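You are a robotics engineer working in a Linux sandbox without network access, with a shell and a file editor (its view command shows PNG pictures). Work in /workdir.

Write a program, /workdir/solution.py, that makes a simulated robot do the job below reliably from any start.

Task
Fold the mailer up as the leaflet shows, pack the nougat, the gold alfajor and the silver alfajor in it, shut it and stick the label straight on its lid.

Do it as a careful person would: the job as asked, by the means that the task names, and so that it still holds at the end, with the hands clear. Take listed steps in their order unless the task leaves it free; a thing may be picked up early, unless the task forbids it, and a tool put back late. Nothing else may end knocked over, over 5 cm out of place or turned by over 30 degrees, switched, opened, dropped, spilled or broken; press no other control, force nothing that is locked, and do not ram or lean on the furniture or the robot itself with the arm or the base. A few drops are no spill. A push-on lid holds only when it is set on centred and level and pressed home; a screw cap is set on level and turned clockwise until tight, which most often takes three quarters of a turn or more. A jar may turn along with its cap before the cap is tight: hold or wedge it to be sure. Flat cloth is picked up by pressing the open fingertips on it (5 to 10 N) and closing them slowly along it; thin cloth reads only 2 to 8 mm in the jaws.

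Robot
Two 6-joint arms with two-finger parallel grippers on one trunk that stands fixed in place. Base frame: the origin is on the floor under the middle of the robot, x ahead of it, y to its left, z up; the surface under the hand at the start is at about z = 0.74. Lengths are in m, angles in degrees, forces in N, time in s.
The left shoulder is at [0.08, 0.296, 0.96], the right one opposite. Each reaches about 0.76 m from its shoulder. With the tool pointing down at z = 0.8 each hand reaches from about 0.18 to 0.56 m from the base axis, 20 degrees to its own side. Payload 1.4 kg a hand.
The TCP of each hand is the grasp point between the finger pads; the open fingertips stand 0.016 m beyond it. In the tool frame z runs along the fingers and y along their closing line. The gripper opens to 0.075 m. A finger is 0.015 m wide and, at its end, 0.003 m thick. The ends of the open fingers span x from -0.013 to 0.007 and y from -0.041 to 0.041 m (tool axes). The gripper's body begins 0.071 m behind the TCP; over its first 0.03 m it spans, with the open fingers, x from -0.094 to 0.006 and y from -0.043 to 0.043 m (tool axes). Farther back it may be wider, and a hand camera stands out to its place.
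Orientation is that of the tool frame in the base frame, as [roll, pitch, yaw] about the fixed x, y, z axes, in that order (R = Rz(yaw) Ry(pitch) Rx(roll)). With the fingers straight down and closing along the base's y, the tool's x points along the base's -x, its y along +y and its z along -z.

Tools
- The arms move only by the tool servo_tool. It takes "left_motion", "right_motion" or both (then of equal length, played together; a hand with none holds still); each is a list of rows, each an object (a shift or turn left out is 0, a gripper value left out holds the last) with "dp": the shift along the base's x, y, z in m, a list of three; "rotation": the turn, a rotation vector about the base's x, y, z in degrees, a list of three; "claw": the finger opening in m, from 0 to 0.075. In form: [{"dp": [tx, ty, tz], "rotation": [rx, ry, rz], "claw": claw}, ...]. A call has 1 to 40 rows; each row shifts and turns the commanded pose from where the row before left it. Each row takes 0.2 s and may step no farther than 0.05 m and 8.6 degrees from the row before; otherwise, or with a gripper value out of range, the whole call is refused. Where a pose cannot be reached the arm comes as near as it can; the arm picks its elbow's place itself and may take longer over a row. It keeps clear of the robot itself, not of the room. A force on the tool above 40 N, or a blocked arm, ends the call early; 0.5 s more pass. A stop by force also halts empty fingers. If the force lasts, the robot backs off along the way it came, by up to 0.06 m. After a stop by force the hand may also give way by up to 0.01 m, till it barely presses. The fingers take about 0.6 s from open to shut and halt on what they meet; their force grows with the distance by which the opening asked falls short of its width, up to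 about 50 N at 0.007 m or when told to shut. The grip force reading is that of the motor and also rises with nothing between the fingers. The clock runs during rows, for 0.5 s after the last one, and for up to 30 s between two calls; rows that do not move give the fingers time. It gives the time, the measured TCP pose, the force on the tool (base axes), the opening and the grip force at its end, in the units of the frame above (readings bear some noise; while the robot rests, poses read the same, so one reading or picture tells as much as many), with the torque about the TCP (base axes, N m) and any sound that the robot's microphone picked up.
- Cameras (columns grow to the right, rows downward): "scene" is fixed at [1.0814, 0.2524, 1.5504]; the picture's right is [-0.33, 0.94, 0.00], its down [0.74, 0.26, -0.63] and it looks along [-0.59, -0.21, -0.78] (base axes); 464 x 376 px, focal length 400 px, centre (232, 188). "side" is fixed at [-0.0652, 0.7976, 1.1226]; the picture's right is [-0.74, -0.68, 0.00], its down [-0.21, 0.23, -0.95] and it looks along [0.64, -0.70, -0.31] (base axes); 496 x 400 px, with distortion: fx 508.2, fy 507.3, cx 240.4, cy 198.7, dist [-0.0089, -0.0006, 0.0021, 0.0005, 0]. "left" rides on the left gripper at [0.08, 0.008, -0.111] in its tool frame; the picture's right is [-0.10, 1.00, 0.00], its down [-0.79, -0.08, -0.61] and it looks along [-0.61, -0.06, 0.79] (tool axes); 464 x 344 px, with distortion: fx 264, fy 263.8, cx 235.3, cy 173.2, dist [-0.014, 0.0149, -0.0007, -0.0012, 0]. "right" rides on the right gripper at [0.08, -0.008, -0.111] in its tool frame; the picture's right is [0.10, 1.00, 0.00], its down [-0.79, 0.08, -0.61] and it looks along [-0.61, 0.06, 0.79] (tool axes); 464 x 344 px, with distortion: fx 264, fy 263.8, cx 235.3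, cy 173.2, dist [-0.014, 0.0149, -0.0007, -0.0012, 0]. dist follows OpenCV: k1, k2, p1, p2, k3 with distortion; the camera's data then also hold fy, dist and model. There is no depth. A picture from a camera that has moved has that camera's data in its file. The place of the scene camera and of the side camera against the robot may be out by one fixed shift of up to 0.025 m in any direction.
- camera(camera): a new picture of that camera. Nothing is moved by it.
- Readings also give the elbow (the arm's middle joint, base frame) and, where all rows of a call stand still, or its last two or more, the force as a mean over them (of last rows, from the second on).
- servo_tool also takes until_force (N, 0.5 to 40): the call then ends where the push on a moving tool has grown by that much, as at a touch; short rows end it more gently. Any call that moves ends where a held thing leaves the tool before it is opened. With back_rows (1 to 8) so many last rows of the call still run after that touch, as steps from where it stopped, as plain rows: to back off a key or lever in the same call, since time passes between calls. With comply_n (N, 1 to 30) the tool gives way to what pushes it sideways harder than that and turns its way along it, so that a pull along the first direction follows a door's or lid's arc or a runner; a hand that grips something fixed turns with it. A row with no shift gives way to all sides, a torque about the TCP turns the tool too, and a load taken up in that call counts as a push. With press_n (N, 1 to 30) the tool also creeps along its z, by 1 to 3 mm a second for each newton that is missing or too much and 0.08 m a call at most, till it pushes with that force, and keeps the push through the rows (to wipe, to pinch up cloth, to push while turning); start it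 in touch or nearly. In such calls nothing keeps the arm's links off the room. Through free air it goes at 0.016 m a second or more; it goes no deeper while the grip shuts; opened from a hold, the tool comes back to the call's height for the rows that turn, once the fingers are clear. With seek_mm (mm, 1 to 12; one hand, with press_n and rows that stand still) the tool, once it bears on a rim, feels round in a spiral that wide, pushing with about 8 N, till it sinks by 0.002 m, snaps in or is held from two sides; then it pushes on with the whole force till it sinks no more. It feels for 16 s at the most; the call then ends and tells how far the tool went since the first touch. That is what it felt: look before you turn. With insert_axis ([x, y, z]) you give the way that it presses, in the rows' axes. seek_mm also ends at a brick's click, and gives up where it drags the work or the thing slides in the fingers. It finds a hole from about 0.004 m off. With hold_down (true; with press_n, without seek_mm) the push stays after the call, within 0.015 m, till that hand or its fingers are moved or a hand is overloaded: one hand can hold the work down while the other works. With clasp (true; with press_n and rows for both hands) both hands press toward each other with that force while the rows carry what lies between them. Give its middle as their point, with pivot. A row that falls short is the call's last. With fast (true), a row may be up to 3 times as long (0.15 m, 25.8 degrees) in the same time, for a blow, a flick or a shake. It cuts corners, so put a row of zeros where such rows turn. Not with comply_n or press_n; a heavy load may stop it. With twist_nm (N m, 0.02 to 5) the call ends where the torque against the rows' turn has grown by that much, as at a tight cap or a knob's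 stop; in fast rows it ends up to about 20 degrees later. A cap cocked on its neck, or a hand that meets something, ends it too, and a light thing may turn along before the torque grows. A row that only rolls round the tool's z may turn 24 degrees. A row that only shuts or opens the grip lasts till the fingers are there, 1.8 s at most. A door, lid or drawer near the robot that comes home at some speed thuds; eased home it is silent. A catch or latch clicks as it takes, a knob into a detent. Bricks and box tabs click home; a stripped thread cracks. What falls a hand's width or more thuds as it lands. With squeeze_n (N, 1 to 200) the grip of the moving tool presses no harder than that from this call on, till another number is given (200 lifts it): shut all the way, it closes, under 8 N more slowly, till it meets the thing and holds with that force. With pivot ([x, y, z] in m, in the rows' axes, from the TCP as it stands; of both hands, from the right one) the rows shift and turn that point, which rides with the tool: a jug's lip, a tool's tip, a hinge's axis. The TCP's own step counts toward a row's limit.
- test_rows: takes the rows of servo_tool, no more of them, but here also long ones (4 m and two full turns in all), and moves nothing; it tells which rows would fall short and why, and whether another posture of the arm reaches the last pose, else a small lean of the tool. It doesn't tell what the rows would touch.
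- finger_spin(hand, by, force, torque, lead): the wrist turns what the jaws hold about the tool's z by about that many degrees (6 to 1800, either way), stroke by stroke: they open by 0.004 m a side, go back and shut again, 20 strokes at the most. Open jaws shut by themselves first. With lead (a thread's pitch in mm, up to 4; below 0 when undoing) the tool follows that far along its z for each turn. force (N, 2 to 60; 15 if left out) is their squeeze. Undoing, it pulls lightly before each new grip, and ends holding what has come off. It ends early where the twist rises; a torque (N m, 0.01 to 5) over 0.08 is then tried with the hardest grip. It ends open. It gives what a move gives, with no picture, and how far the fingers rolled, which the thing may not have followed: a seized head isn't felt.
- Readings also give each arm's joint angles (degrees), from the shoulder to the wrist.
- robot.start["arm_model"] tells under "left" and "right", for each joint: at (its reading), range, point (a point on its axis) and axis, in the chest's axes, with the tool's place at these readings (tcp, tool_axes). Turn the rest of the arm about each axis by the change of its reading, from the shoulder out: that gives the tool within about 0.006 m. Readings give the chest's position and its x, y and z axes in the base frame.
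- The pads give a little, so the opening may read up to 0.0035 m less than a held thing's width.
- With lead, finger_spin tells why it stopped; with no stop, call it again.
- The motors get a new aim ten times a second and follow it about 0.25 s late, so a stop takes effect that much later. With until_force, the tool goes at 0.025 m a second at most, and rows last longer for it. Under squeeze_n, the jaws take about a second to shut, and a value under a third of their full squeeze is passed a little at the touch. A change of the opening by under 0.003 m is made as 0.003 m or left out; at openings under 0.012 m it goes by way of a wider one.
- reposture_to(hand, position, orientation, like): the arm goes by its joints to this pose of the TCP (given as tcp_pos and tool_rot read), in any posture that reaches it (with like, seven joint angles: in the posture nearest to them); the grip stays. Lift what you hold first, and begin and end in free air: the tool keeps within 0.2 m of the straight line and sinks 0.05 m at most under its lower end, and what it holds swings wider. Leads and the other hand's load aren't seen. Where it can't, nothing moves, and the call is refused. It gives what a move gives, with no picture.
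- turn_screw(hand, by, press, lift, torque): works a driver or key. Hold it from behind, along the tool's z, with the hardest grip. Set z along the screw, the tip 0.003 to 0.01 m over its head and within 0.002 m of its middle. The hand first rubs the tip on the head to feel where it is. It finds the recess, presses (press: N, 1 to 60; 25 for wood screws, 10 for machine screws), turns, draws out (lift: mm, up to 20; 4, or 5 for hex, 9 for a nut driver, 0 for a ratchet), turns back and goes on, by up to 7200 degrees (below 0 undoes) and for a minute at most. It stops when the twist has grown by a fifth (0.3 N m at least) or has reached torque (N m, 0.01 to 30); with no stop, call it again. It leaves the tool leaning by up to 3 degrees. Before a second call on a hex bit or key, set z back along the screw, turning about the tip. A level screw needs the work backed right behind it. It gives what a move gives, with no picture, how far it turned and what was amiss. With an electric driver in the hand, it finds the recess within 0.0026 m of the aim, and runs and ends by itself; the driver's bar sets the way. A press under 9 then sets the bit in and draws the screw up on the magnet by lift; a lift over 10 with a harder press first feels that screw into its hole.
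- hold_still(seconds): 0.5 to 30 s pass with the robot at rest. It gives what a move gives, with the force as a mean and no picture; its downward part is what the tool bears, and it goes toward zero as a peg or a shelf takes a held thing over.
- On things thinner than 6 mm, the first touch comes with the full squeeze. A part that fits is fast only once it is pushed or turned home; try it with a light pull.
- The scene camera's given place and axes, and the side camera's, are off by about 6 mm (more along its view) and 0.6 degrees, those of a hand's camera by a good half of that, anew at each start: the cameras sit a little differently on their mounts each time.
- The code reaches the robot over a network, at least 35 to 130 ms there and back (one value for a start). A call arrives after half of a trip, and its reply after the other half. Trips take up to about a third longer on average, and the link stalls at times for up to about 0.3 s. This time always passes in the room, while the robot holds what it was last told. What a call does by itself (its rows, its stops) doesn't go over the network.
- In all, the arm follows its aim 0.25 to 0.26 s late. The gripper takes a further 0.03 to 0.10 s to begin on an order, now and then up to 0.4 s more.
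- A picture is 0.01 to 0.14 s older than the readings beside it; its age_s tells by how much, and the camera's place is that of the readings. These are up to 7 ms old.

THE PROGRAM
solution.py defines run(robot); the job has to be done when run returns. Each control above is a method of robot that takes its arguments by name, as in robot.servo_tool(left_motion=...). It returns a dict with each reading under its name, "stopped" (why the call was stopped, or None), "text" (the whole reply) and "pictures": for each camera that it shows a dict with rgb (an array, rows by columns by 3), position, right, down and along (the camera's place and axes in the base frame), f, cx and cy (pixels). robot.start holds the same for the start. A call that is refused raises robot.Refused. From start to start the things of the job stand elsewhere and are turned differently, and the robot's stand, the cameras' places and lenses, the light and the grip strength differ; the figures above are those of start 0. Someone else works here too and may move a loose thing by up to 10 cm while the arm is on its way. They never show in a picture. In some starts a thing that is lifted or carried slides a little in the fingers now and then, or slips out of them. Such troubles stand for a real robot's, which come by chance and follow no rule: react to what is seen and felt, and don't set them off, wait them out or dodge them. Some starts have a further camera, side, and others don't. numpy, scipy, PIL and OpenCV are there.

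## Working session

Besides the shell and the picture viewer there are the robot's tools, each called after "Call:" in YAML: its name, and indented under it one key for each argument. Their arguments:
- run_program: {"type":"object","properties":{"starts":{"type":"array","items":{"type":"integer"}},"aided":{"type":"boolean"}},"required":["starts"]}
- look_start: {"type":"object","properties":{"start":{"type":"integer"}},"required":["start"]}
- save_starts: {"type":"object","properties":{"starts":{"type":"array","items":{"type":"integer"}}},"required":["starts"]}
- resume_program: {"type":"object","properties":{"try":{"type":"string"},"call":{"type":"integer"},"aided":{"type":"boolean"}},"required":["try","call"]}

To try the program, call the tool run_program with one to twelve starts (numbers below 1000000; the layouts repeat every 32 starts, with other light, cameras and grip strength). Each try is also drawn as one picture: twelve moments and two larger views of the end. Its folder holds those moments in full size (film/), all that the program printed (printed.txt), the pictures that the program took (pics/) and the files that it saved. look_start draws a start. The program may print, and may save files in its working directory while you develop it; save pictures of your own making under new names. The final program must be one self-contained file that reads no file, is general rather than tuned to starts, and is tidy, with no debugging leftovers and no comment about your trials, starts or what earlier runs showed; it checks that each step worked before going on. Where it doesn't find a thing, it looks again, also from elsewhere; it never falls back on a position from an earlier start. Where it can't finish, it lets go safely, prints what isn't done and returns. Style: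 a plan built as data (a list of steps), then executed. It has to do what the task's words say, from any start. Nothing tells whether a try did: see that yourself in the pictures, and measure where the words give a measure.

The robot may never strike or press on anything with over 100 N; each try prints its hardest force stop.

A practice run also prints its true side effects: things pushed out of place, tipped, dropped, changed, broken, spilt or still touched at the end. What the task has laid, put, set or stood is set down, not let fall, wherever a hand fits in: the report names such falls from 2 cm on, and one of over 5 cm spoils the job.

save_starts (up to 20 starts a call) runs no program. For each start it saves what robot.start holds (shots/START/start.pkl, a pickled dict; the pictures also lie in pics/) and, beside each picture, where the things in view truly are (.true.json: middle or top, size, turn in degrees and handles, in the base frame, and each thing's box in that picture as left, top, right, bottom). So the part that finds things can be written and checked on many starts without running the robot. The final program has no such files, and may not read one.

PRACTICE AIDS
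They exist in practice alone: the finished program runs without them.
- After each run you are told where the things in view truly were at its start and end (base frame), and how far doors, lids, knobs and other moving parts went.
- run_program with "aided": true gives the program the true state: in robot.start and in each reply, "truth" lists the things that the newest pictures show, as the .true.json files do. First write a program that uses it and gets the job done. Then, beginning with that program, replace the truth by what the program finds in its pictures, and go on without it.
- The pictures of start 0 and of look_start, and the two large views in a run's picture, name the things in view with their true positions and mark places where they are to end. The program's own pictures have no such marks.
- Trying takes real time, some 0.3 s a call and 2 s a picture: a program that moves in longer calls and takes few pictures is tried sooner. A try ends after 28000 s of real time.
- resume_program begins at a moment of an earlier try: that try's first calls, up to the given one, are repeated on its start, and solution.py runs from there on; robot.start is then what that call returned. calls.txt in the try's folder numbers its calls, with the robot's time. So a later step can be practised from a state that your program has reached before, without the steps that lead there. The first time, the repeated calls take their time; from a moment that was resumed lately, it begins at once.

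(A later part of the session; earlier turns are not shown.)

```bash
cd /workdir; cat src/e_calib.py src/f_plan.py src/g_job.py devhead.py
```

```text
# ---------------------------------------------------------------- getting the bearings

def facing(heading, pitch=0.0, roll=0.0):
    """Tool axes: the camera looks toward heading; pitch swings the fingers that way, roll to its left."""
    return rot(EZ, heading) @ rot(EY, np.negative(pitch)) @ rot(EX, roll) @ DOWN


def bearing(hand, point):
    """The direction in which the hand's arm stretches to reach a point."""
    away = np.asarray(point)[:2] - hand.chain.points[0][:2]
    return math.degrees(math.atan2(away[1], away[0]))


def leaning(hand, point, heading, lean):
    """Tool axes with the fingers swung away from the arm's own shoulder."""
    toward = bearing(hand, point)
    return rot(rot(EZ, toward) @ EY, -lean) @ facing(heading)


def looking_at(point, axes, height):
    """The tool pose at that height over a point from which the hand's camera sees the point well."""
    sight = axes @ unit((-0.42, 0, 0.9))
    eye_to_tool = -axes @ vec(0.08, 0, -0.11)
    return pose(point + sight * (height - eye_to_tool[2]) / sight[2] + eye_to_tool, axes)


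def parked(hand):
    return Stop(pose((0.27, hand.side * 0.36, 0.99), facing(-hand.side * 10, 12)))


def sightings(rig, hand, blank):
    """Pictures of the flat blank from several postures of one arm."""
    views = []
    for turn, lean, ahead, across, height in ((0, 5, 0.03, 0, 0.17), (50, 15, 0.0, 0.03, 0.13), (-50, 15, 0.05, 0.03, 0.13),
                                              (0, 25, 0.03, -0.02, 0.12), (0, -8, 0.0, 0.09, 0.12)):
        point = apply(blank.frame, (ahead, hand.side * across, 0))
        for extra in range(0, 40, 5):
            target = looking_at(point, leaning(hand, point, bearing(hand, point) + turn, lean + extra), height)
            if hand.solve(target, spare=0.05)[1] < 0.001:
                break
        rig.move({hand: Stop(target, 0.075)}, 0.25, free=True)
        views.append(rig.view(hand.name))
    hand.mount = mount_from_fingers(views, hand.nominal_mount, hand.opening)
    return views


def solve_offsets(rig, seen, blank):
    """Joint offsets of both arms, camera mounts and the blank's place, from cameras located against the blank."""
    hands = list(rig.hands.values())
    spread = np.r_[np.tile(np.r_[np.radians([1.5, 1.0, 1.0, 1.5, 1.5, 3.5]), [0.0004] * 3, [0.002] * 3], 2), 0.05, 0.05, 0.0005, 0.2]

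    def placed(x):
        return nudge(blank.frame, vec(x[24], x[25], x[26], 0, 0, x[27]))

    def misses(x):
        out, moved = [], placed(x) @ inv(blank.frame)
        for view, weight in seen:
            k = hands.index(rig.hands[view.name])
            own = x[12 * k:12 * k + 12]
            camera = hands[k].chain.forward(view.motor + own[:6] - BACKLASH * view.lean) @ hands[k].mount
            out.append(weight @ gap(camera @ pose(own[6:9], rot_exp(own[9:])), moved @ view.pose))
        return np.concatenate(out + [x / spread])

    result = least_squares(misses, np.zeros(28), x_scale=spread, loss="soft_l1", f_scale=2)
    x = result.x
    trace("calibration", np.sqrt(np.mean(result.fun ** 2)).round(2), np.degrees(x[:6]).round(1), np.degrees(x[12:18]).round(1), x[24:])  #dev
    return x, placed(x), float(np.sqrt(np.mean(result.fun ** 2)))


def calibrate(rig):
    """Finds the flat blank and uses it as the measure for both arms and all cameras. Returns the blank."""
    level = TABLE + CARD / 2
    views = [rig.view(name, picture) for name, picture in rig.robot.start["pictures"].items()]
    frame = find_blank(views, level)
    blank = Fit(views, Mailer(frame), 0.03, 5).run().mailer
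    seen = []
    for hand, other in ((rig.left, rig.right), (rig.right, rig.left)):
        rig.move({other: parked(other)}, 0.25, free=True)
        for view in sightings(rig, hand, blank):
            fit = Fit([view], blank).run(40)
            trace(hand.name, fit.agreement)  #dev
            agree, expected = fit.agreement[0]
            if agree > 80 and agree > 0.7 * expected:
                floor = np.diag([0.0004] * 3 + [0.0015] * 3) ** 2
                seen.append((view, np.linalg.cholesky(np.linalg.inv(fit.covariance[-6:, -6:] + floor)).T))
    x, frame, misfit = solve_offsets(rig, seen, blank)
    for k, hand in enumerate(rig.hands.values()):
        own = x[12 * k:12 * k + 12]
        hand.offset, hand.mount, hand.calibrated = own[:6], hand.mount @ pose(own[6:9], rot_exp(own[9:])), True
    frame[2, 3] = level
    blank = Mailer(frame)
    rig.move({hand: parked(hand) for hand in rig.hands.values()}, 0.25, free=True)
    for name in rig.fixed:
        view = rig.view(name)
        fit = Fit([view], blank).run()
        trace(name, fit.agreement)  #dev
        rig.fixed_pose[name] = (view.pose, fit.covariance[-6:, -6:] * 0.3 + np.diag([0.0002] * 6) ** 2)
    return blank


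# ---------------------------------------------------------------- keeping clear

def gripper_balls():
    """Balls that fill the shut gripper: centres in the tool frame, radii, and the side of the finger (or 0)."""
    balls = []
    heights, backs, fronts, thicknesses = np.array(FINGER_SECTIONS)[::-1].T
    for z in (0.0145, 0.009, 0.002, -0.007, -0.018, -0.031, -0.046, -0.066):
        back, front, radius = (np.interp(z, heights, part) for part in (backs, fronts, thicknesses / 2))
        for x in np.linspace(back + radius, front - radius, 2 if z > -0.01 else 3 if z > -0.05 else 4):
            balls += [(x, s * radius, z, radius, s) for s in (1, -1)]
    balls += [(x, y, -0.085, 0.016, 0) for x in (-0.083, -0.045, -0.007) for y in (-0.029, 0.029)]
    balls += [(-0.044, 0, -0.12, 0.035, 0), (-0.044, 0, -0.166, 0.04, 0), (0.015, 0, -0.128, 0.016, 0), (0.055, 0, -0.128, 0.016, 0)]
    balls += [(0.095, y, -0.119, 0.022, 0) for y in (-0.008, 0.008)]
    balls = np.array(balls)
    return balls[:, :3], balls[:, 3], balls[:, 4]


BALL_CENTRE, BALL_RADIUS, BALL_SIDE = gripper_balls()
ARM_BALLS = np.array([(0, 0, 0, 1), (0, 0, 1, 0), (0, 0.25, 0.75, 0), (0, 0.5, 0.5, 0), (0, 0.75, 0.25, 0), (0, 1, 0, 0)])
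RADII = np.r_[BALL_RADIUS, 0.04, 0.045, 0.04, 0.04, 0.045, 0.055]
ON_FINGER = np.r_[BALL_SIDE != 0, np.zeros(len(ARM_BALLS), bool)]
ON_TIP = ON_FINGER & (np.resize(BALL_CENTRE[:, 2], len(RADII)) > -0.035)
ROOM = np.r_[np.clip(0.2 * (np.linalg.norm(BALL_CENTRE - EZ * TIP, axis=1) - 0.007), 0, 0.016), [0.02] * len(ARM_BALLS)]
COARSE = (RADII > 0.009) | (np.arange(len(RADII)) % 6 < 2)
TRUNK = (pose((0, 0, 0.9)), vec(0.06, 0.06, 0.5))
PEDESTAL = (pose((0, 0, 0.5)), vec(0.146, 0.45, 0.35))


def panel_boxes():
    """Boxes that fill the panels of the flat blank: name, panel number, pose and half sizes."""
    boxes = []
    for i, name in enumerate(NAMES):
        low, high = OUTLINES[i].min(0), OUTLINES[i].max(0)
        if name.endswith("wing"):
            side = np.sign(low[1])
            low[0], high[0] = 0.168, 0.218
            boxes.append((name + " root", i, pose((0.1645, side * 0.1, 0), rot(EZ, side * 50)), vec(0.03, 0.02, CARD / 2)))
        boxes.append((name, i, pose((low + high) / 2), (high - low + EZ * CARD) / 2))
    return boxes


PANEL_BOXES = panel_boxes()


def solids_of(mailer):
    """The panels that stand off the table, as boxes by name: pose and half sizes."""
    poses = mailer.poses()
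    return {name: (poses[i] @ place, halves) for name, i, place, halves in PANEL_BOXES
            if poses[i, 2, 2] < 0.999 or poses[i, 2, 3] > TABLE + 0.01}


def posed_balls(hand, tools, claw):
    """Centres of an arm's balls for an array of poses, and how far its joints go into their last degrees."""
    q, bones = hand.chain.postures(tools)
    centres = (BALL_CENTRE + np.outer(BALL_SIDE, EY) * np.asarray(claw)[..., None, None] / 2) @ np.swapaxes(tools[..., :3, :3], -1, -2) + tools[..., None, :3, 3]
    low, high = hand.limits(0.15)
    return np.concatenate([centres, ARM_BALLS @ bones], -2), np.maximum(np.maximum(low - q, q - high), 0) / 0.13


def crowding(centres, solids, touch, extra=0.0, radii=RADII):
    """For each ball, how much of the room it should have is taken: 0 for none, 1 where it runs into something."""
    room = ROOM + extra
    taken = (room - (centres[..., 2] - radii - TABLE)) / (room + 0.008) * ~(ON_FINGER & ("table" in touch))
    if solids:
        frames, halves = (np.array(part) for part in zip(*solids.values()))
        axes = frames[:, :3, :3].transpose(1, 2, 0).reshape(3, -1).astype(np.float32)
        origins = np.einsum("bji,bj->ib", frames[:, :3, :3], frames[:, :3, 3]).astype(np.float32)
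        beyond = np.abs((centres.astype(np.float32) @ axes).reshape(*centres.shape[:-1], 3, -1) - origins) - halves.T.astype(np.float32)
        distance = np.sqrt((np.maximum(beyond, 0) ** 2).sum(-2)) + np.minimum(beyond.max(-2), 0) - radii[:, None]
        allowed = ON_FINGER[:, None] & np.array([name in touch for name in solids])
        wanted = np.where(allowed, 0, np.asarray(room)[..., None] + 0.004)
        share = (wanted - distance) / (wanted + np.where(allowed, 0.006, 0.001))
        taken = np.maximum(taken, (share * ~(ON_TIP[:, None] & ("all" in touch))).max(-1))
    return np.maximum(taken, 0)


def widened(centres, tools, claw):
    """The balls with the jaws wide open, as the robot takes them when it keeps clear of itself."""
    sides = np.r_[BALL_SIDE, np.zeros(len(ARM_BALLS))][:, None]
    return centres + sides * (tools[..., :3, 1] * (0.0375 - np.asarray(claw)[..., None] / 2))[..., None, :]


def cramping(wide):
    """The same against the robot's pedestal."""
    beyond = np.abs(wide[..., :len(BALL_SIDE), :] - PEDESTAL[0][:3, 3]) - PEDESTAL[1]
    distance = np.linalg.norm(np.maximum(beyond, 0), axis=-1) + np.minimum(beyond.max(-1), 0) - BALL_RADIUS
    return np.maximum((0.04 - distance + np.where(BALL_SIDE == 0, 0.008, 0.02)) / 0.025, 0).max(-1, keepdims=True)


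def jostling(one, other, extra=0.0):
    """The same between the two arms."""
    one, other = one[..., COARSE, :], other[..., COARSE, :]
    squared = (one ** 2).sum(-1)[..., None] + (other ** 2).sum(-1)[..., None, :] - 2 * one @ np.swapaxes(other, -1, -2)
    distance = np.sqrt(np.maximum(squared, 0)) - RADII[COARSE] - RADII[COARSE, None]
    return np.maximum((0.03 + extra - distance.min(-1)) / (0.03 + extra), 0)


class Moment:
    """A moment of a planned action: its phase, the mailer's shape, and the stops of the hands that move."""

    def __init__(self, phase, mailer, stops):
        self.phase, self.mailer, self.stops = phase, mailer, stops


def judge(script, solids, still):
    """The cost of a list of moments, and its worst tightness: beyond 1 it cannot be run. Still are hands that stay put."""
    cost, worst, placed = 0, 0, {}
    wide = {hand: posed_balls(hand, hand.tool(), 0.075)[0] for hand in still}
    for moment in script:
        around, parts = {**solids, **solids_of(moment.mailer)}, []
        for hand, stop in moment.stops.items():
            centres, strain = posed_balls(hand, stop.tool, stop.claw)
            placed[hand] = (centres, stop.touch)
            wide[hand] = widened(centres, stop.tool, stop.claw)
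            parts += [strain, cramping(wide[hand])]
        parts += [crowding(centres, around, touch) for centres, touch in placed.values()]
        if len(wide) == 2:
            parts.append(jostling(*wide.values()))
        for part in parts:
            cost = cost + part.max(-1) ** 2 + 0.1 * (part ** 2).sum(-1)
            worst = np.maximum(worst, part.max(-1))
        if judge.verbose and max(p.max() for p in parts) > judge.verbose:  #dev
            trace("  key", moment.phase, [h.name for h in moment.stops], [(round(float(p.max()), 2), int(p.argmax())) for p in parts], culprits(placed, around))  #dev
    return cost, worst


judge.verbose = False  #dev
RANDOM = np.random.default_rng(1)


def choose(rate, ranges, rounds=6, count=160):
    """The parameters within their ranges that rate best. A range is (low, high) or (low, liked, high)."""
    low, high = (np.array([r[k] for r in ranges.values()], float) for k in (0, -1))
    liked = np.array([r[1] if len(r) == 3 else np.nan for r in ranges.values()])
    trial = RANDOM.uniform(low, high, (2 * count, len(low)))
    for _ in range(rounds):
        cost, worst = rate(dict(zip(ranges, trial.T)))
        cost = cost + np.nansum(((trial - liked) / (high - low + 1e-9)) ** 2, 1)
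        order = np.argsort(cost)[:count // 8]
        elite, best = trial[order], (float(cost[order[0]]), float(worst[order[0]]), dict(zip(ranges, trial[order[0]])))
        parents = elite[RANDOM.integers(len(elite), size=(3, count))]
        fresh = (parents[0] + elite[0]) / 2 + 0.6 * (parents[1] - parents[2]) + RANDOM.normal(0, 0.025, parents[0].shape) * (high - low)
        trial = np.vstack([elite[:4], np.clip(fresh, low, high)])
    return best


def route(hand, stop, other, solids):
    """Stops that take a hand to this one by its joints, round everything; None if there is no such way."""
    begin, end = hand.joints(), hand.solve(stop.tool)[0]
    claw = max(hand.opening, stop.claw or 0)
    still = posed_balls(other, other.tool(), 0.075)[0]
    radii = RADII + 0.028 * (hand.carries is not None) * (np.arange(len(RADII)) < 4)
    shares = np.linspace(0, 1, 25)
    blend = np.array([np.interp(shares, (0, 0.33, 0.67, 1), row) for row in np.eye(4)]).T
    extra = 0.015 * np.minimum(np.minimum(shares, 1 - shares) * 5, 1)[:, None]

    def corners(p):
        bulge = np.stack(list(p.values()), -1).reshape(-1, 2, 6)
        return np.linspace(begin, end, 4) + np.pad(bulge, ((0, 0), (1, 1), (0, 0)))

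    def tightness(q):
        tools = hand.chain.tools(q)
        centres, strain = posed_balls(hand, tools, claw)
        wide = widened(centres, tools, claw)
        taken = np.maximum(crowding(centres, solids, (), extra, radii).max(-1), jostling(wide, still, 2 * extra).max(-1))
        return np.maximum(taken, np.maximum(strain.max(-1), cramping(wide)[..., 0]) * 0.8)

    def rate(p):
        q = corners(p)
        taken = tightness(blend @ q)
        taken = taken - np.maximum(np.maximum(direct[0] * (1 - shares * 8), direct[-1] * (shares * 8 - 7)) - 0.3, 0)
        return (np.maximum(taken, 0) ** 3).sum(1) + 0.15 * np.linalg.norm(np.diff(q, axis=1), axis=2).sum(1), taken[:, 1:-1].max(1)

    direct = tightness(begin + (end - begin) * shares[:, None])
    if direct.max() < 0.25:
        return [stop]
    for span in (0.3, 0.7):
        cost, worst, p = choose(rate, {k: (-span, 0, span) for k in range(12)}, 6, 48)
        if worst < 0.8:
            return [stop.but(tool=tool) for tool in hand.chain.tools(corners(p)[0, 1:3])] + [stop]
    trace("no route", hand.name, worst, direct.round(1))  #dev
    return None


# ---------------------------------------------------------------- the job's state

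class Thing:
    """A loose thing that is to be packed."""

    def __init__(self, frame, halves):
        self.frame, self.halves, self.round = frame, halves, halves[0] == halves[1]

    def fits(self, opening):
        return abs(opening - 2 * self.halves[1]) < 0.007


class Job:
    """What is known of the mailer and the things round it, and the moves that every step needs."""

    def __init__(self, rig):
        self.rig, self.mailer = rig, None
        self.fixtures = {"trunk": TRUNK}
        self.things, self.kept = {}, []

    def other(self, hand):
        return self.rig.left if hand is self.rig.right else self.rig.right

    def solids(self, ignored=()):
        return {**self.fixtures, **{name: (thing.frame, thing.halves) for name, thing in self.things.items() if name not in ignored}}

    def handy_place(self, hand):
        return apply(self.mailer.frame, (0.03, hand.side * 0.22, 0))

    def overhang(self):
        return self.edge - apply(self.mailer.frame, (-LID_HINGE, 0, 0))[0]

    def place_for_blank(self):
        return pose(EX * (self.overhang() - 0.03)) @ self.mailer.frame

    def place_for_box(self):
        return pose((0.425, 0.0, TABLE + CARD / 2), rot(EZ, -4))

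    def follow(self, motion):
        """Takes the mailer to have slid over the table with a hand."""
        frame = motion @ self.mailer.frame
        self.mailer = Mailer(pose((*frame[:2, 3], TABLE + CARD / 2), rot(EZ, yaw_of(frame))), self.mailer.angles)

    def look(self, unsure=None, shift=0.006, turn=2.0, reach=16):
        """Brings the mailer's place and creases up to date; unsure gives creases and the angles that they may have."""
        views = [self.rig.view(name) for name in self.rig.fixed[:1] + list(SIDES)]
        slack = {name: 2.5 for name in NAMES[1:] if abs(self.mailer[name]) > 1}
        for name, angles in (unsure or {}).items():
            expected = self.mailer[name]
            self.mailer = min((self.mailer.folded({name: angle}) for angle in [expected, *angles]),
                              key=lambda shape: mismatch(views, shape) + 3e-6 * abs(shape[name] - expected))
            slack[name] = 8
        fit = Fit(views, self.mailer, shift, turn, slack).run(reach)
        self.mailer = fit.mailer
        report(self, fit)  #dev
        return fit

    def travel(self, stops):
        """Takes the hands to these stops through free air, one after the other."""
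        waiting = list(stops)
        for _ in range(4):
            around = {**self.solids(), **solids_of(self.mailer)}
            for hand in waiting[:]:
                way = route(hand, stops[hand], self.other(hand), around)
                if way and self.rig.move({hand: way}, 0.25, free=True, jaws=hand.carries is None):
                    waiting.remove(hand)
            if not waiting:
                return
            aside = self.other(waiting[0])
            way = aside not in self.kept and route(aside, parked(aside), waiting[0], around)
            if way:
                self.rig.move({aside: way}, 0.25, free=True, jaws=aside.carries is None)
                waiting += [aside] if aside in stops and aside not in waiting else []
        raise Unfinished("no free way for the hands")

    def play(self, script, phases, speed, **options):
        """Runs the moments of these phases."""
        moments = [moment for moment in script if moment.phase in phases.split()]
        if phases in STEPWISE and len(moments) > 1:  #dev
            return all([self.play([moment], phases, speed, **options) for moment in moments])  #dev
        paths = {hand: [] for moment in moments for hand in moment.stops}
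        for moment in moments:
            for hand, path in paths.items():
                path.append(moment.stops.get(hand, path[-1] if path else hand.held()))
        done = self.rig.move(paths, speed, **options)
        show_move(self, phases, paths)  #dev
        return done

    def plan(self, action):
        """The best way of doing an action: its tightness, its parameters and its hands."""
        plans = []
        for way in action.ways(self):
            plans.append((*choose(lambda p: judge(action.script(self, p, *way), self.solids(getattr(action, "ignores", ())), self.kept), action.ranges(self, *way)), way))
            if plans[-1][1] < 0.65:
                break
        cost, worst, p, way = min(plans, key=lambda plan: plan[0])
        show_plan(self, action, plans, cost, worst, p, way)  #dev
        return worst, p, way

    def approach(self, action):
        """Plans an action, takes the hands to its start and looks again. Returns its script, and its way."""
        worst, p, way = self.plan(action)
        if worst > 1.3:
            raise Unfinished("the hands cannot get at it")
        starts = action.script(self, p, *way)[0].stops
        idle = [hand for hand in self.rig.hands.values() if hand not in starts and hand not in self.kept]
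        self.travel({**{hand: parked(hand) for hand in idle if np.linalg.norm(gap(hand.goal, parked(hand).tool)) > 0.01}, **starts})
        action.look(self) if hasattr(action, "look") else self.look()
        return lambda: action.script(self, p, *way), way

    def perform(self, action):
        script, way = self.approach(action)
        action.run(self, script, *way)

# ---- development only
import pickle, os, time, json
np.set_printoptions(precision=4, suppress=True, linewidth=200)
T0 = time.time(); SPENT={'t':0}
def trace(*a):
    print(*a, flush=True)
class Counted:
    """robot proxy which counts the calls"""
    def __init__(self, robot, n=0):
        self.r, self.n, self.start, self.Refused, self.truth, self.sounds = robot, n, robot.start, robot.Refused, {}, []
        self.note(robot.start)
    def note(self, rep):
        for t in rep.get('truth', []) or []: self.truth[t['name']] = t
        self.fresh = {t['name']: t for t in rep.get('truth', []) or []}
    def __getattr__(self, k):
        if k.startswith('__'): raise AttributeError(k)
        def f(**kw):
            t=time.time(); rep = getattr(self.r, k)(**kw); self.n += 1; self.note(rep); e=SPENT.setdefault(k,[0,0,0,0]); e[0]+=1; e[1]+=time.time()-t; e[2]+=len(rep.get('pictures') or {}); e[3]+=rep.get('time',0) and rep['time']-SPENT['t']; SPENT['t']=rep.get('time',SPENT['t'])
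            for line in rep['text'].split('\n'):
                if not line.startswith(('time', 'left_', 'right_', 'chest', 'left joints', 'right joints', 'taken', 'truth', 'stops so far')) and k != 'camera':
                    trace('   [%d %s] %s' % (self.n, k, line[:220]))
            return rep
        return f
def save(obj, tag):
    while os.path.exists('state_%s.pkl' % tag): tag += 'x'
    rig = obj if isinstance(obj, Rig) else obj.rig
    r = rig.robot; rig.robot = None
    d = {'obj': obj, 'n': r.n, 'truth': r.truth}
    import copyreg, io
    class P(pickle.Pickler):
        def reducer_override(self, o):
            if type(o).__name__ in DEVCLASSES and not isinstance(o, type):
                return (getattr, (_Ref(type(o).__name__), 'blank'), o.__dict__)
            if isinstance(o, _Ref): return (__import__('operator').itemgetter(0), ([o],))
            return NotImplemented
        def persistent_id(self, o):
            return o.name if isinstance(o, _Ref) else None
    P(open('state_%s.pkl' % tag, 'wb')).dump(d); rig.robot = r
    trace('== saved', tag, 'call', r.n, 'sim %.0f' % rig.reply['time'], 'real %.0f' % (time.time() - T0), {k:np.round(v).astype(int).tolist() for k,v in SPENT.items() if k!='t'})
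DEVCLASSES = ('Rig', 'Hand', 'Chain', 'Mailer', 'View', 'Job', 'Thing', 'Fit')
class _Ref:
    def __init__(self, name): self.name = name
    @property
    def blank(self): c = globals()[self.name]; return c.__new__(c)
def load_state(path):
    class U(pickle.Unpickler):
        def persistent_load(self, name): return _Ref(name)
    return U(open(path, 'rb')).load()
def load(robot, path):
    d = load_state(path); obj = d['obj']; rig = obj if isinstance(obj, Rig) else obj.rig
    rig.robot = Counted(robot, d['n']); rig.robot.truth = {**d['truth'], **rig.robot.truth}
    for h in rig.hands.values():
        if not hasattr(h,'touch'): h.touch=()
        if not hasattr(h,'load'): h.load=np.r_[h.force,0,0,0]
    if getattr(obj,'kept',0) is None: obj.kept=[]
    if not hasattr(rig,'clicks'): rig.clicks=0
    for h in rig.hands.values():
        if not hasattr(h,'carries'): h.carries=h.grip=None
    if not isinstance(obj,Rig) and not hasattr(obj,'things'):
        obj.things={n:Thing(*obj.fixtures.pop(n)) for n in ('nougat','gold alfajor','silver alfajor')}
    return obj
def short(n):
    return ''.join({'left':'L','right':'R','front':'f','back':'b','outer':'o','inner':'i','top':'t','ear':'e','wall':'','lid':'lid','wing':'w','tuck':'','flap':'flap','mailer':''}.get(w,w) for w in n.split())
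WATCH=[]
def angles(rig):
    T=rig.robot.fresh; m=T.get('mailer')
    return ' '.join('%s%.0f'%(short(k),t['now']) for k,t in sorted(T.items()) if 'now' in t and abs(t['now'])>=0.5 and (abs(t['now']-90)>2.5 or 'lid' in k or 'flap' in k))+''.join(' %s%s'%(k[:4],t['centre']) for k,t in T.items() if k in WATCH)+(' M%s %.0f'%(m['centre'],m['yaw']+90) if m else '')
def tip_at(point, axes, at=(0, 0, 0.0146)):
    return pose(np.asarray(point) - axes @ np.asarray(at, float), axes)
TRUE_NAME={'front':'mailer front wall','back':'mailer back wall','lid':'mailer lid','flap':'mailer tuck flap'}
for _s in SIDES: TRUE_NAME.update({f'{_s} front ear':f'mailer {_s} front ear',f'{_s} back ear':f'mailer {_s} back ear',f'{_s} outer':f'mailer {_s} outer wall',f'{_s} top':f'mailer {_s} wall top',f'{_s} inner':f'mailer {_s} inner wall',f'{_s} wing':f'mailer {_s} lid wing'})
def true_pose(m): return pose([*m['centre'][:2],0.7415],rot(EZ,m['yaw']+90))
def report(job,fit):
    T=job.rig.robot.fresh; M=job.mailer; out=''
    if 'mailer' in T and hasattr(job,'to_mine'):
        g=gap(job.to_mine@true_pose(T['mailer']),M.frame); out='err %.1f %.1f %.1f'%(g[0]*1e3,g[1]*1e3,math.degrees(g[5]))
    for n in NAMES[1:]:
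        t=T.get(TRUE_NAME[n],{}).get('now')
        if (abs(M[n])>1 or (t and abs(t)>1.5)) and not (abs(M[n]-90)<3.5 and (t is None or abs(t-90)<2.5) and 'lid' not in TRUE_NAME[n]): out+=' %s %.0f/%s'%(short(TRUE_NAME[n]),M[n],'?' if t is None else '%.0f'%t)
    trace('  look',fit.agreement,out)
def show_plan(job,action,plans,cost,worst,p,way):
    trace('PLAN',type(action).__name__,getattr(action,'panel',getattr(action,'name','')),[getattr(w,'name',w) for w in way],'cost %.2f worst %.2f'%(cost,worst),len(plans),' '.join('%s=%.3g'%kv for kv in p.items()),'call',getattr(job.rig.robot,'n',0))
    if worst>0.97:
        judge.verbose=max(0.7,worst-0.05); judge(action.script(job,p,*way),job.solids(getattr(action,'ignores',())),job.kept); judge.verbose=False
def true_fixtures(job,T):
    job.to_mine=X=job.mailer.frame@inv(true_pose(T['mailer']))
    for n in ('label feeder','label','nougat','gold alfajor','silver alfajor'):
        if n in T:
            b=(X@pose(T[n]['centre'],rot(EZ,T[n]['yaw'])),np.array(T[n]['size'])/2)
            if n.startswith('label'): job.fixtures[n]=b
            else: job.things[n]=Thing(*b)
def true_find(job,name):
    for c in ['scene']+list(SIDES): job.rig.view(c)
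    t=job.rig.robot.truth[name]; job.things[name].frame=job.to_mine@pose(t['centre'],rot(EZ,t['yaw'])); trace('  found',name,t['centre'],t['yaw'],name in job.rig.robot.fresh)
if not hasattr(Job,'find'): Job.find=true_find
def upgrade(rig):
    for h in rig.hands.values():
        c=Chain(rig.robot.start['arm_model'][h.name],np.array(rig.robot.start['chest position'])) if 'arm_model' in rig.robot.start else None
        if not hasattr(h,'force'): h.force=np.zeros(3)

def culprits(placed,around):
    out=[]
    for h,(c,touch) in placed.items():
        v={n:float(crowding(c,{n:b},touch+('table',)).max()) for n,b in around.items()}; v['table']=float(crowding(c,{},touch).max())
        n=max(v,key=v.get)
        if v[n]>0.6: out.append(h.name[0]+':'+n)
    return out
def show_move(job,phases,paths):
    trace('  %-7s'%phases,' '.join('%s off%s F%s'%(h.name[0],(gap(h.goal,h.tool())[:3]@job.mailer.frame[:3,:3]*1e3).round().astype(int),(h.push()@job.mailer.frame[:3,:3]).round(1)) for h in paths).replace('  ',' '),angles(job.rig))
def start_number():
    return int(os.getcwd().split('start')[-1])
def all_truth(robot):
    T={}
    import glob
    for f in glob.glob('/workdir/shots/%d/pics/*.true.json'%(start_number()%32)):
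        for t in json.load(open(f))['things']: T.setdefault(t['name'],t)
    T.update(robot.truth); return T
STEPWISE=()

def shots(job):
    for c in job.rig.fixed+list(SIDES): job.rig.view(c)
    trace('   label',{k:v for k,v in job.rig.robot.fresh.get('label',{}).items() if k not in('box','name')},[h.opening for h in job.rig.hands.values()])
```

```bash
cd /workdir; cat src/i_pack.py src/j_shut.py
```

```text
# ---------------------------------------------------------------- packing

GENTLE = 3.5


class Drag:
    """Draws a thing that lies too far off nearer, under a fingertip."""

    tries, PRESS, STROKE = 6, 3.5, 0.12

    def __init__(self, name, side):
        self.name, self.side, self.ignores = name, side, (name,)

    def done(self, job):
        return job.plan(Pick(self.name, self.side))[0] < 0.7

    def ways(self, job):
        return [(job.rig.hands[self.side],)]

    def ranges(self, job, hand):
        return {"turn": (-100, 100), "lean": (10, 35, 64)}

    def look(self, job):
        job.find(self.name)

    def script(self, job, p, hand):
        thing = job.things[self.name]
        top = apply(thing.frame, EZ * thing.halves[2])
        way = (job.handy_place(hand) - top) * (1, 1, 0)
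        axes = rot(rot(EZ, bearing(hand, top)) @ EY, -p["lean"]) @ facing(bearing(hand, top) + p["turn"])
        down = Stop(tool_at(top, axes, foremost(axes, -EZ)), 0.0, -self.PRESS * EZ)
        pulling = down.but(force=self.PRESS * (0.5 * unit(way) - EZ))
        there = pulling.but(unit(way) * min(self.STROKE, np.linalg.norm(way)))
        stops = [("start", down.but(EZ * 0.05, force=NO_FORCE)), ("near", down.but(EZ * 0.008, force=NO_FORCE)), ("press", down.but(force=NO_FORCE)),
                 ("press", down), ("drag", pulling), ("drag", there), ("leave", there.but(force=NO_FORCE)), ("leave", there.but(EZ * 0.06, force=NO_FORCE))]
        return [Moment(phase, job.mailer, {hand: stop}) for phase, stop in stops]

    def run(self, job, script, hand):
        script = script()
        job.play(script, "near", 0.08)
        job.rig.settle([hand], 0.0015, 2)
        job.play(script, "press", 0.02)
        job.play(script, "drag", 0.04)
        job.play(script, "leave", 0.08)
        job.find(self.name)


class Pick:
    """Takes a thing off the table with a gentle grip."""

    tries = 3

    def __init__(self, name, side):
        self.name, self.side, self.ignores = name, side, (name,)

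    def done(self, job):
        return job.rig.hands[self.side].carries is not None

    def ways(self, job):
        return [(job.rig.hands[self.side],)]

    def ranges(self, job, hand):
        return {"turn": (-110, 110), "pitch": (24, 34, 38)}

    def look(self, job):
        job.find(self.name)

    def script(self, job, p, hand):
        thing = job.things[self.name]
        centre = thing.frame[:3, 3]
        heading = bearing(hand, centre) + p["turn"]
        axes = facing(heading if thing.round else heading + wrap(yaw_of(thing.frame) - heading, 180), p["pitch"])
        tool = tool_at(centre, axes, vec(-0.002, 0, TIP - 0.004))
        tool[..., 2, 3] = tool_at(EZ * (centre[2] - thing.halves[2] + 0.003), axes, vec(0.007, 0, TIP))[..., 2, 3]
        around = Stop(tool, min(0.075, 2 * thing.halves[1] + 0.024), touch=("table",))
        held = around.but(claw=2 * thing.halves[1])
        stops = [("start", around.but(EZ * 0.06)), ("near", around.but(EZ * 0.022)), ("around", around), ("lift", held.but(EZ * 0.01)), ("lift", held.but(EZ * 0.1))]
        return [Moment(phase, job.mailer, {hand: stop}) for phase, stop in stops]

    def run(self, job, script, hand):
        script, thing, rig = script(), job.things[self.name], job.rig
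        job.play(script, "near", 0.08)
        rig.settle([hand], 0.0015, 2)
        job.play(script, "around", 0.04)
        rig.grip(hand, 0.0, squeeze_n=GENTLE)
        grip = inv(hand.tool()) @ thing.frame
        grip[1, 3] = 0
        trace("  opening", hand.opening, hand.squeeze)  #dev
        if thing.fits(hand.opening):
            job.play(script, "lift", 0.08, jaws=False)
        if thing.fits(hand.opening):
            hand.carries, hand.grip = job.things.pop(self.name), grip
        else:
            rig.grip(hand, 0.075, squeeze_n=200)
            rig.move({hand: script[0].stops[hand]}, 0.08)


class Put:
    """Sets the thing that a hand carries down in the box."""

    tries = 1

    def __init__(self, name, side, place):
        self.name, self.side, self.place = name, side, place

    def done(self, job):
        return job.rig.hands[self.side].carries is None

    def ways(self, job):
        return [(job.rig.hands[self.side],)]

    def ranges(self, job, hand):
        taken = math.degrees(math.acos(-hand.grip[2, 2]))
        return {"heading": (-20, 0, 20) if hand.carries.round else (-4, 0, 4), "pitch": (taken - 8, taken, taken + 8), "roll": (-10, 0, 10)}

    def script(self, job, p, hand):
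        thing, frame = hand.carries, job.mailer.frame
        axes = facing(yaw_of(frame) + p["heading"], p["pitch"], p["roll"])
        sunk = np.abs((axes @ hand.grip[:3, :3])[..., 2, :]) @ thing.halves
        tool = tool_at(apply(frame, self.place) + scaled(sunk + CARD / 2 + 0.002, EZ), axes, hand.grip[:3, 3])
        down = Stop(tool, 2 * thing.halves[1], touch=("base", *job.things))
        loose, out = down.but(claw=down.claw + 0.008), apply(frame, (-0.01, 0.5 * self.place[1], 0.105)) - apply(frame, self.place)
        stops = [("start", down.but(out)), ("down", down.but(EZ * 0.05)), ("down", down.but(EZ * 0.012)), ("set", down),
                 ("leave", loose.but(EZ * 0.025)), ("leave", loose.but(out))]
        return [Moment(phase, job.mailer, {hand: stop}) for phase, stop in stops[:4] + [("open", loose)] + stops[4:]]

    def run(self, job, script, hand):
        script, thing, rig = script(), hand.carries, job.rig
        job.play(script, "down", 0.06, jaws=False)
        rig.settle([hand], 0.0015, 2)
        job.play(script, "set", 0.03, jaws=False)
        place = hand.tool() @ hand.grip
        rig.grip(hand, stop_of(script, "open", hand).claw, squeeze_n=200)
        thing.frame = pose((*place[:2, 3], TABLE + CARD + self.place[2] + thing.halves[2]), rot(EZ, yaw_of(place)))
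        job.things[self.name], hand.carries = thing, None
        job.play(script, "leave", 0.06)


# ---------------------------------------------------------------- shutting the lid

LONG_DWELL = 14.0


class Shift:
    """The hand that keeps hold of the finished box takes it to where both hands can work on it."""

    tries = 2

    def __init__(self, side):
        self.side = side

    def done(self, job):
        off = gap(job.mailer.frame, job.place_for_box())
        return np.linalg.norm(off[:3]) < 0.015 and abs(off[5]) < 0.08

    def perform(self, job):
        hand, motion = job.rig.hands[self.side], job.place_for_box() @ inv(job.mailer.frame)
        held, before = hand.held(), hand.tool()
        light = held.but(force=NO_FORCE)
        job.rig.move({hand: [light, light.but(EZ * 0.003), light.carried(motion).but(EZ * 0.003), light.carried(motion), held.carried(motion)]}, 0.08, jaws=False)
        job.follow(hand.tool() @ inv(before))
        job.look(shift=0.015, turn=4, reach=32)


class Flap:
    """Creases the tuck flap in a pinch from the side. The lid leans back meanwhile, which leaves the wrist more of a turn."""

    tries, PEAK, OPENING = 3, {"lid": -11.0, "flap": 98.0}, 0.026

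    def done(self, job):
        return job.mailer["flap"] > 45

    def ways(self, job):
        return [(job.other(job.kept[0]), flip) for flip in (1, -1)]

    def ranges(self, job, hand, flip):
        return {"u": (0.272, 0.28, 0.284), "v": (-0.045, 0.045), "aim": (110, 250)}

    def script(self, job, p, hand, flip):
        mailer = job.mailer
        peak, rest = mailer.folded(self.PEAK), mailer.folded({"lid": 0, "flap": set_after(self.PEAK["flap"])})

        def grip(shape, claw=0.0):
            return Stop(pinching(shape, "flap", p["u"], p["v"], p["aim"], flip), claw, touch=("flap",))

        around, loose = grip(mailer, self.OPENING), grip(rest, self.OPENING)
        return [Moment("start", mailer, {hand: around.back(0.04)}), Moment("around", mailer, {hand: around}), Moment("shut", mailer, {hand: grip(mailer)}),
                *(Moment("fold", shape, {hand: grip(shape)}) for shape in shapes_between(mailer, peak, 28)),
                *(Moment("ease", shape, {hand: grip(shape)}) for shape in shapes_between(peak, rest, 28)),
                Moment("leave", rest, {hand: loose}), Moment("leave", rest, {hand: loose.back(0.04)})]

    def run(self, job, script, hand, flip):
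        script, rig = script(), job.rig
        job.play(script, "around", 0.06)
        job.play(script, "shut", 0.02)
        rig.grip(hand, 0.0)
        trace("  opening", hand.opening)  #dev
        if 0.001 < hand.opening < 0.005:
            job.play(script, "fold", 0.08)
            rig.wait(LONG_DWELL)
            show_move(job, "dwell", [hand])  #dev
            job.play(script, "ease", 0.1)
            rig.grip(hand, self.OPENING)
            job.play(script, "leave", 0.08)
            job.mailer = script[-1].mailer
        else:
            rig.move({hand: [stop_of(script, "around", hand), script[0].stops[hand]]}, 0.08)
        job.look({"flap": range(0, 90, 10), "lid": range(-10, 40, 8)}, shift=0.01, turn=3, reach=24)


WINGS = tuple(side + " wing" for side in SIDES)


class Wings:
    """Each hand pinches a wing, and together they crease them."""

    tries, PEAK, OPENING = 3, 85.0, 0.024

    def done(self, job):
        return min(job.mailer[wing] for wing in WINGS) > 30

    def ways(self, job):
        return [()]

    def ranges(self, job):
        return {side + " " + name: span for side in SIDES for name, span in {"u": (0.185, 0.19, 0.196), "aim": (105, 170)}.items()}

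    def script(self, job, p):
        mailer = job.mailer

        def moment(phase, shape, claw=0.0, back=0.0):
            return Moment(phase, shape, {job.rig.hands[side]: Stop(pinching(shape, side + " wing", p[side + " u"], s * 0.114, -s * p[side + " aim"], -s), claw,
                                                                   touch=(side + " wing", side + " wing root")).back(back) for side, s in SIDES.items()})

        peak, rest = (mailer.folded({"lid": 0, **dict.fromkeys(WINGS, angle)}) for angle in (self.PEAK, set_after(self.PEAK)))
        return [moment("start", mailer, self.OPENING, 0.04), moment("around", mailer, self.OPENING), moment("shut", mailer),
                *(moment("fold", shape) for shape in shapes_between(mailer, peak, 50)), *(moment("ease", shape) for shape in shapes_between(peak, rest, 50)),
                moment("leave", rest, self.OPENING), moment("leave", rest, self.OPENING, 0.04)]

    def run(self, job, script):
        script, rig, hands = script(), job.rig, list(job.rig.hands.values())
        job.play(script, "around", 0.06)
        job.play(script, "shut", 0.02)
        rig.wait(0.6)
        trace("  opening", [hand.opening for hand in hands])  #dev
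        if all(0.001 < hand.opening < 0.005 for hand in hands):
            job.play(script, "fold", 0.08)
            rig.wait(LONG_DWELL)
            show_move(job, "dwell", hands)  #dev
            job.play(script, "ease", 0.1)
            job.play(script, "leave", 0.05)
            job.mailer = script[-1].mailer
        else:
            rig.move({hand: [stop_of(script, "around", hand), script[0].stops[hand]] for hand in hands}, 0.08)
        job.look(dict.fromkeys(WINGS, range(0, 70, 10)), shift=0.01, turn=3, reach=24)


class Enter:
    """From either side, a fingertip presses the wing in while the other finger gets behind the lid.
    The hands then lower the lid till the wings are well inside the walls."""

    tries, PEAK, LID = 3, 106.0, 54.0

    def done(self, job):
        return min(job.mailer[wing] for wing in WINGS) > 62 and job.mailer["lid"] > 18

    def ways(self, job):
        return [()]

    def ranges(self, job):
        return {"aim": (95, 115, 135)}

    def script(self, job, p):
        mailer = job.mailer

        def moment(phase, lid, wing, force, off=0.0, behind=0.008):
            shape, stops = mailer.folded({"lid": lid, **{name: max(wing, mailer[name]) for name in WINGS}}), {}
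            for side, s in SIDES.items():
                angle, reach = math.radians(shape[side + " wing"]), np.interp(lid, (30, self.LID), (0.04, 0.032))
                v = 0.0723 + reach * math.cos(angle) + CARD / 2 * math.sin(angle) + off
                fore, rear = reach * math.sin(angle), -CARD / 2 - behind
                tool = pinching(shape, "lid", 0.196, s * v, -s * p["aim"], -s) @ pose((-0.007, -s * (fore + rear) / 2, 0))
                push = force * (-s * mailer.frame[:3, 1] + lid / 90 * shape.poses()[INDEX["lid"], :3, 2])
                stops[job.rig.hands[side]] = Stop(tool, fore - rear, push, ("lid", side + " wing", side + " wing root"))
            return Moment(phase, shape, stops)

        lid = mailer["lid"]
        return [moment("start", lid, 0, 0, 0.04), moment("near", lid, 0, 0, 0.008), moment("fold", lid, 0, 0),
                *(moment("fold", 2, wing, force) for wing, force in ((65, 0.7), (85, 1.5), (self.PEAK, 2))),
                *(moment("lower", angle, self.PEAK, 2, 0, 0) for angle in np.linspace(2, self.LID, 5)),
                moment("leave", self.LID, 90, 0, 0.012, 0.004), moment("leave", self.LID, 90, 0, 0.04, 0.004)]

    def run(self, job, script):
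        script, hands = script(), list(job.rig.hands.values())
        job.play(script, "near", 0.06)
        job.play(script, "fold", 0.04)
        job.play(script, "lower", 0.06)
        job.rig.wait(LONG_DWELL)
        show_move(job, "dwell", hands)  #dev
        job.play(script, "leave", 0.06)
        job.mailer = script[-1].mailer.folded({"lid": set_after(self.LID), **dict.fromkeys(WINGS, 85)})
        job.look({"lid": range(0, 50, 8)}, shift=0.01, turn=3, reach=24)


class Tuck:
    """One hand bears down on a side wall with one finger and rolls over it, so that its other finger sets the lid's angle.
    A finger of the other hand sweeps the flap's edge inward and dips in behind the front wall as a shoehorn."""

    tries, OPENING, SPAN, PRESS = 3, 0.04, 0.072, 12.0
    # Phase, lid, flap and the push on the lid; the shoehorn's place before and above the front wall's top, its tilt and its push.
    COURSE = [("hold", 51, 45, 1.2, 0.062, 0.030, -3, 0.0), ("sweep", 51, 45, 1.2, 0.045, 0.030, -3, 0.0), ("sweep", 49, 66, 1.8, 0.035, 0.020, 0, 2.4),
              ("sweep", 45, 85, 2.0, 0.020, 0.012, 2, 3.4), ("sweep", 42, 100, 2.0, 0.005, 0.008, 4, 3.7), ("sweep", 42, 117, 2.0, -0.015, 0.008, 8, 3.9),
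              ("dip", 46, 114, 2.5, -0.015, -0.014, 14, 2.6), ("enter", 58, 112, 4.5, -0.014, -0.013, 24, 2.4), ("enter", 68, 112, 4.5, -0.014, -0.011, 28, 2.2),
              ("out", 68, 104, 4.5, -0.006, 0.004, 28, 0.0), ("out", 68, 100, 4.5, 0.025, 0.035, 28, 0.0)]

    def done(self, job):
        return job.mailer["lid"] > 85

    def ways(self, job):
        return [(hand, job.other(hand)) for hand in job.rig.hands.values()]

    def ranges(self, job, guide, holder):
        return {"v": sorted(holder.side * v for v in (0.0, 0.03, 0.032)), "lean": (0, 10, 35), "pitch": (2, 5, 25), "heading": (0, 28)}

    def script(self, job, p, guide, holder):
        mailer, side = job.mailer, holder.side
        frame = mailer.frame[:3, :3]
        foot, slant = vec(0.007, side * (self.SPAN / 2 + 0.0015), TIP), np.sin(np.radians(p["heading"]))
        ahead = 0.036 - 0.05 * slant
        horn = np.stack(np.broadcast_arrays(np.clip(p["lean"] * 0.002, -0.007, 0.007), guide.side * (self.OPENING / 2 + 0.003), TIP), -1)

        def hold(lid, push=0.0, press=self.PRESS):
            slope = 1 / math.tan(math.radians(lid))
            rise = (ahead * slope + CARD / 2 * (math.hypot(1, slope) - 1)) / (self.SPAN + 0.003)
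            roll = np.minimum(np.degrees(np.arctan(slant * slope) + np.arcsin(np.minimum(rise / np.hypot(1, slant * slope), 1))), 53)
            point = apply(mailer.frame, vec(HALF_DEPTH, side * 0.078, HEIGHT + CARD / 2) - scaled(ahead, EX))
            tool = tool_at(point, frame @ rot(EZ, -side * p["heading"]) @ rot(EX, -side * roll) @ facing(0, p["pitch"]), foot)
            force = push * frame @ rot(EY, -lid) @ -EX - press * EZ
            return Stop(tool, self.SPAN, force, ("all",), foot * (1, 1 - 2 * push / (push + press + 1e-9), 1))

        def lead(out, up, tilt, push):
            point = apply(mailer.frame, np.stack(np.broadcast_arrays(-HALF_DEPTH - out, p["v"], HEIGHT + up), -1))
            tool = tool_at(point, frame @ rot(EY, -tilt) @ facing(-90 * guide.side, p["lean"]), horn)
            return Stop(tool, self.OPENING, push * frame @ rot(EY, 9 - tilt) @ EX, ("lid", "flap", "front"))

        course = [Moment(phase, mailer.folded({"lid": lid, "flap": flap}), {guide: lead(*rest), holder: hold(lid, push)}) for phase, lid, flap, push, *rest in self.COURSE]
        light, shut = hold(mailer["lid"] - 3, 0, 0), mailer.folded({"lid": 90, "flap": 90})
        return [Moment("start", mailer, {guide: course[0].stops[guide].but(-frame[:, 0] * 0.01), holder: light.but(EZ * 0.035)}),
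                Moment("near", mailer, {holder: light.but(EZ * 0.006)}), Moment("hold", mailer, {holder: light}), Moment("hold", mailer, {holder: hold(mailer["lid"] - 3)}),
                *course, Moment("shut", shut.folded({"lid": 80}), {holder: hold(80, 5, 8)}), Moment("shut", shut, {holder: hold(90, 9, 5)}),
                Moment("leave", shut, {holder: hold(90, 0, 0)}), Moment("leave", shut, {holder: hold(90, 0, 0).but(EZ * 0.06)})]

    def run(self, job, fresh, guide, holder):
        script, rig = fresh(), job.rig
        job.play(script, "near", 0.06)
        rig.settle([holder], 0.001, 3)
        job.play(script, "hold", 0.04)
        job.play(script, "sweep", 0.03)
        for further in (0, 0.006, 0.012):
            inward = job.mailer.frame[:3, 0] * further
            rig.move({guide: stop_of(script, "sweep", guide).but(inward)}, 0.03)
            rig.settle([guide], 0.002, 2)
            show_move(job, "settled", [guide, holder])  #dev
            rig.move({guide: stop_of(script, "dip", guide).but(inward)}, 0.02)
            show_move(job, "dipped", [guide, holder])  #dev
            if guide.tool()[2, 3] < guide.goal[2, 3] + 0.011:
                break
        job.play(script, "enter", 0.04)
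        job.play(script, "out", 0.05)
        job.mailer = job.mailer.folded({"lid": 68, "flap": 100})
        job.look({"lid": range(40, 80, 8), "flap": range(40, 110, 10)}, shift=0.01, turn=3)
        if job.mailer["flap"] > 85 and job.mailer["lid"] > 58:
            job.play(script, "shut", 0.04)
            rig.wait(LONG_DWELL)
            show_move(job, "dwell", [holder])  #dev
            job.play(script, "leave", 0.06)
            job.mailer = job.mailer.folded({"lid": 90, "flap": 90})
        else:
            rig.move({holder: [holder.held().but(force=NO_FORCE), script[0].stops[holder]]}, 0.08)
        job.look({"lid": range(30, 90, 8), "flap": range(40, 100, 10)}, shift=0.01, turn=3, reach=24)
```

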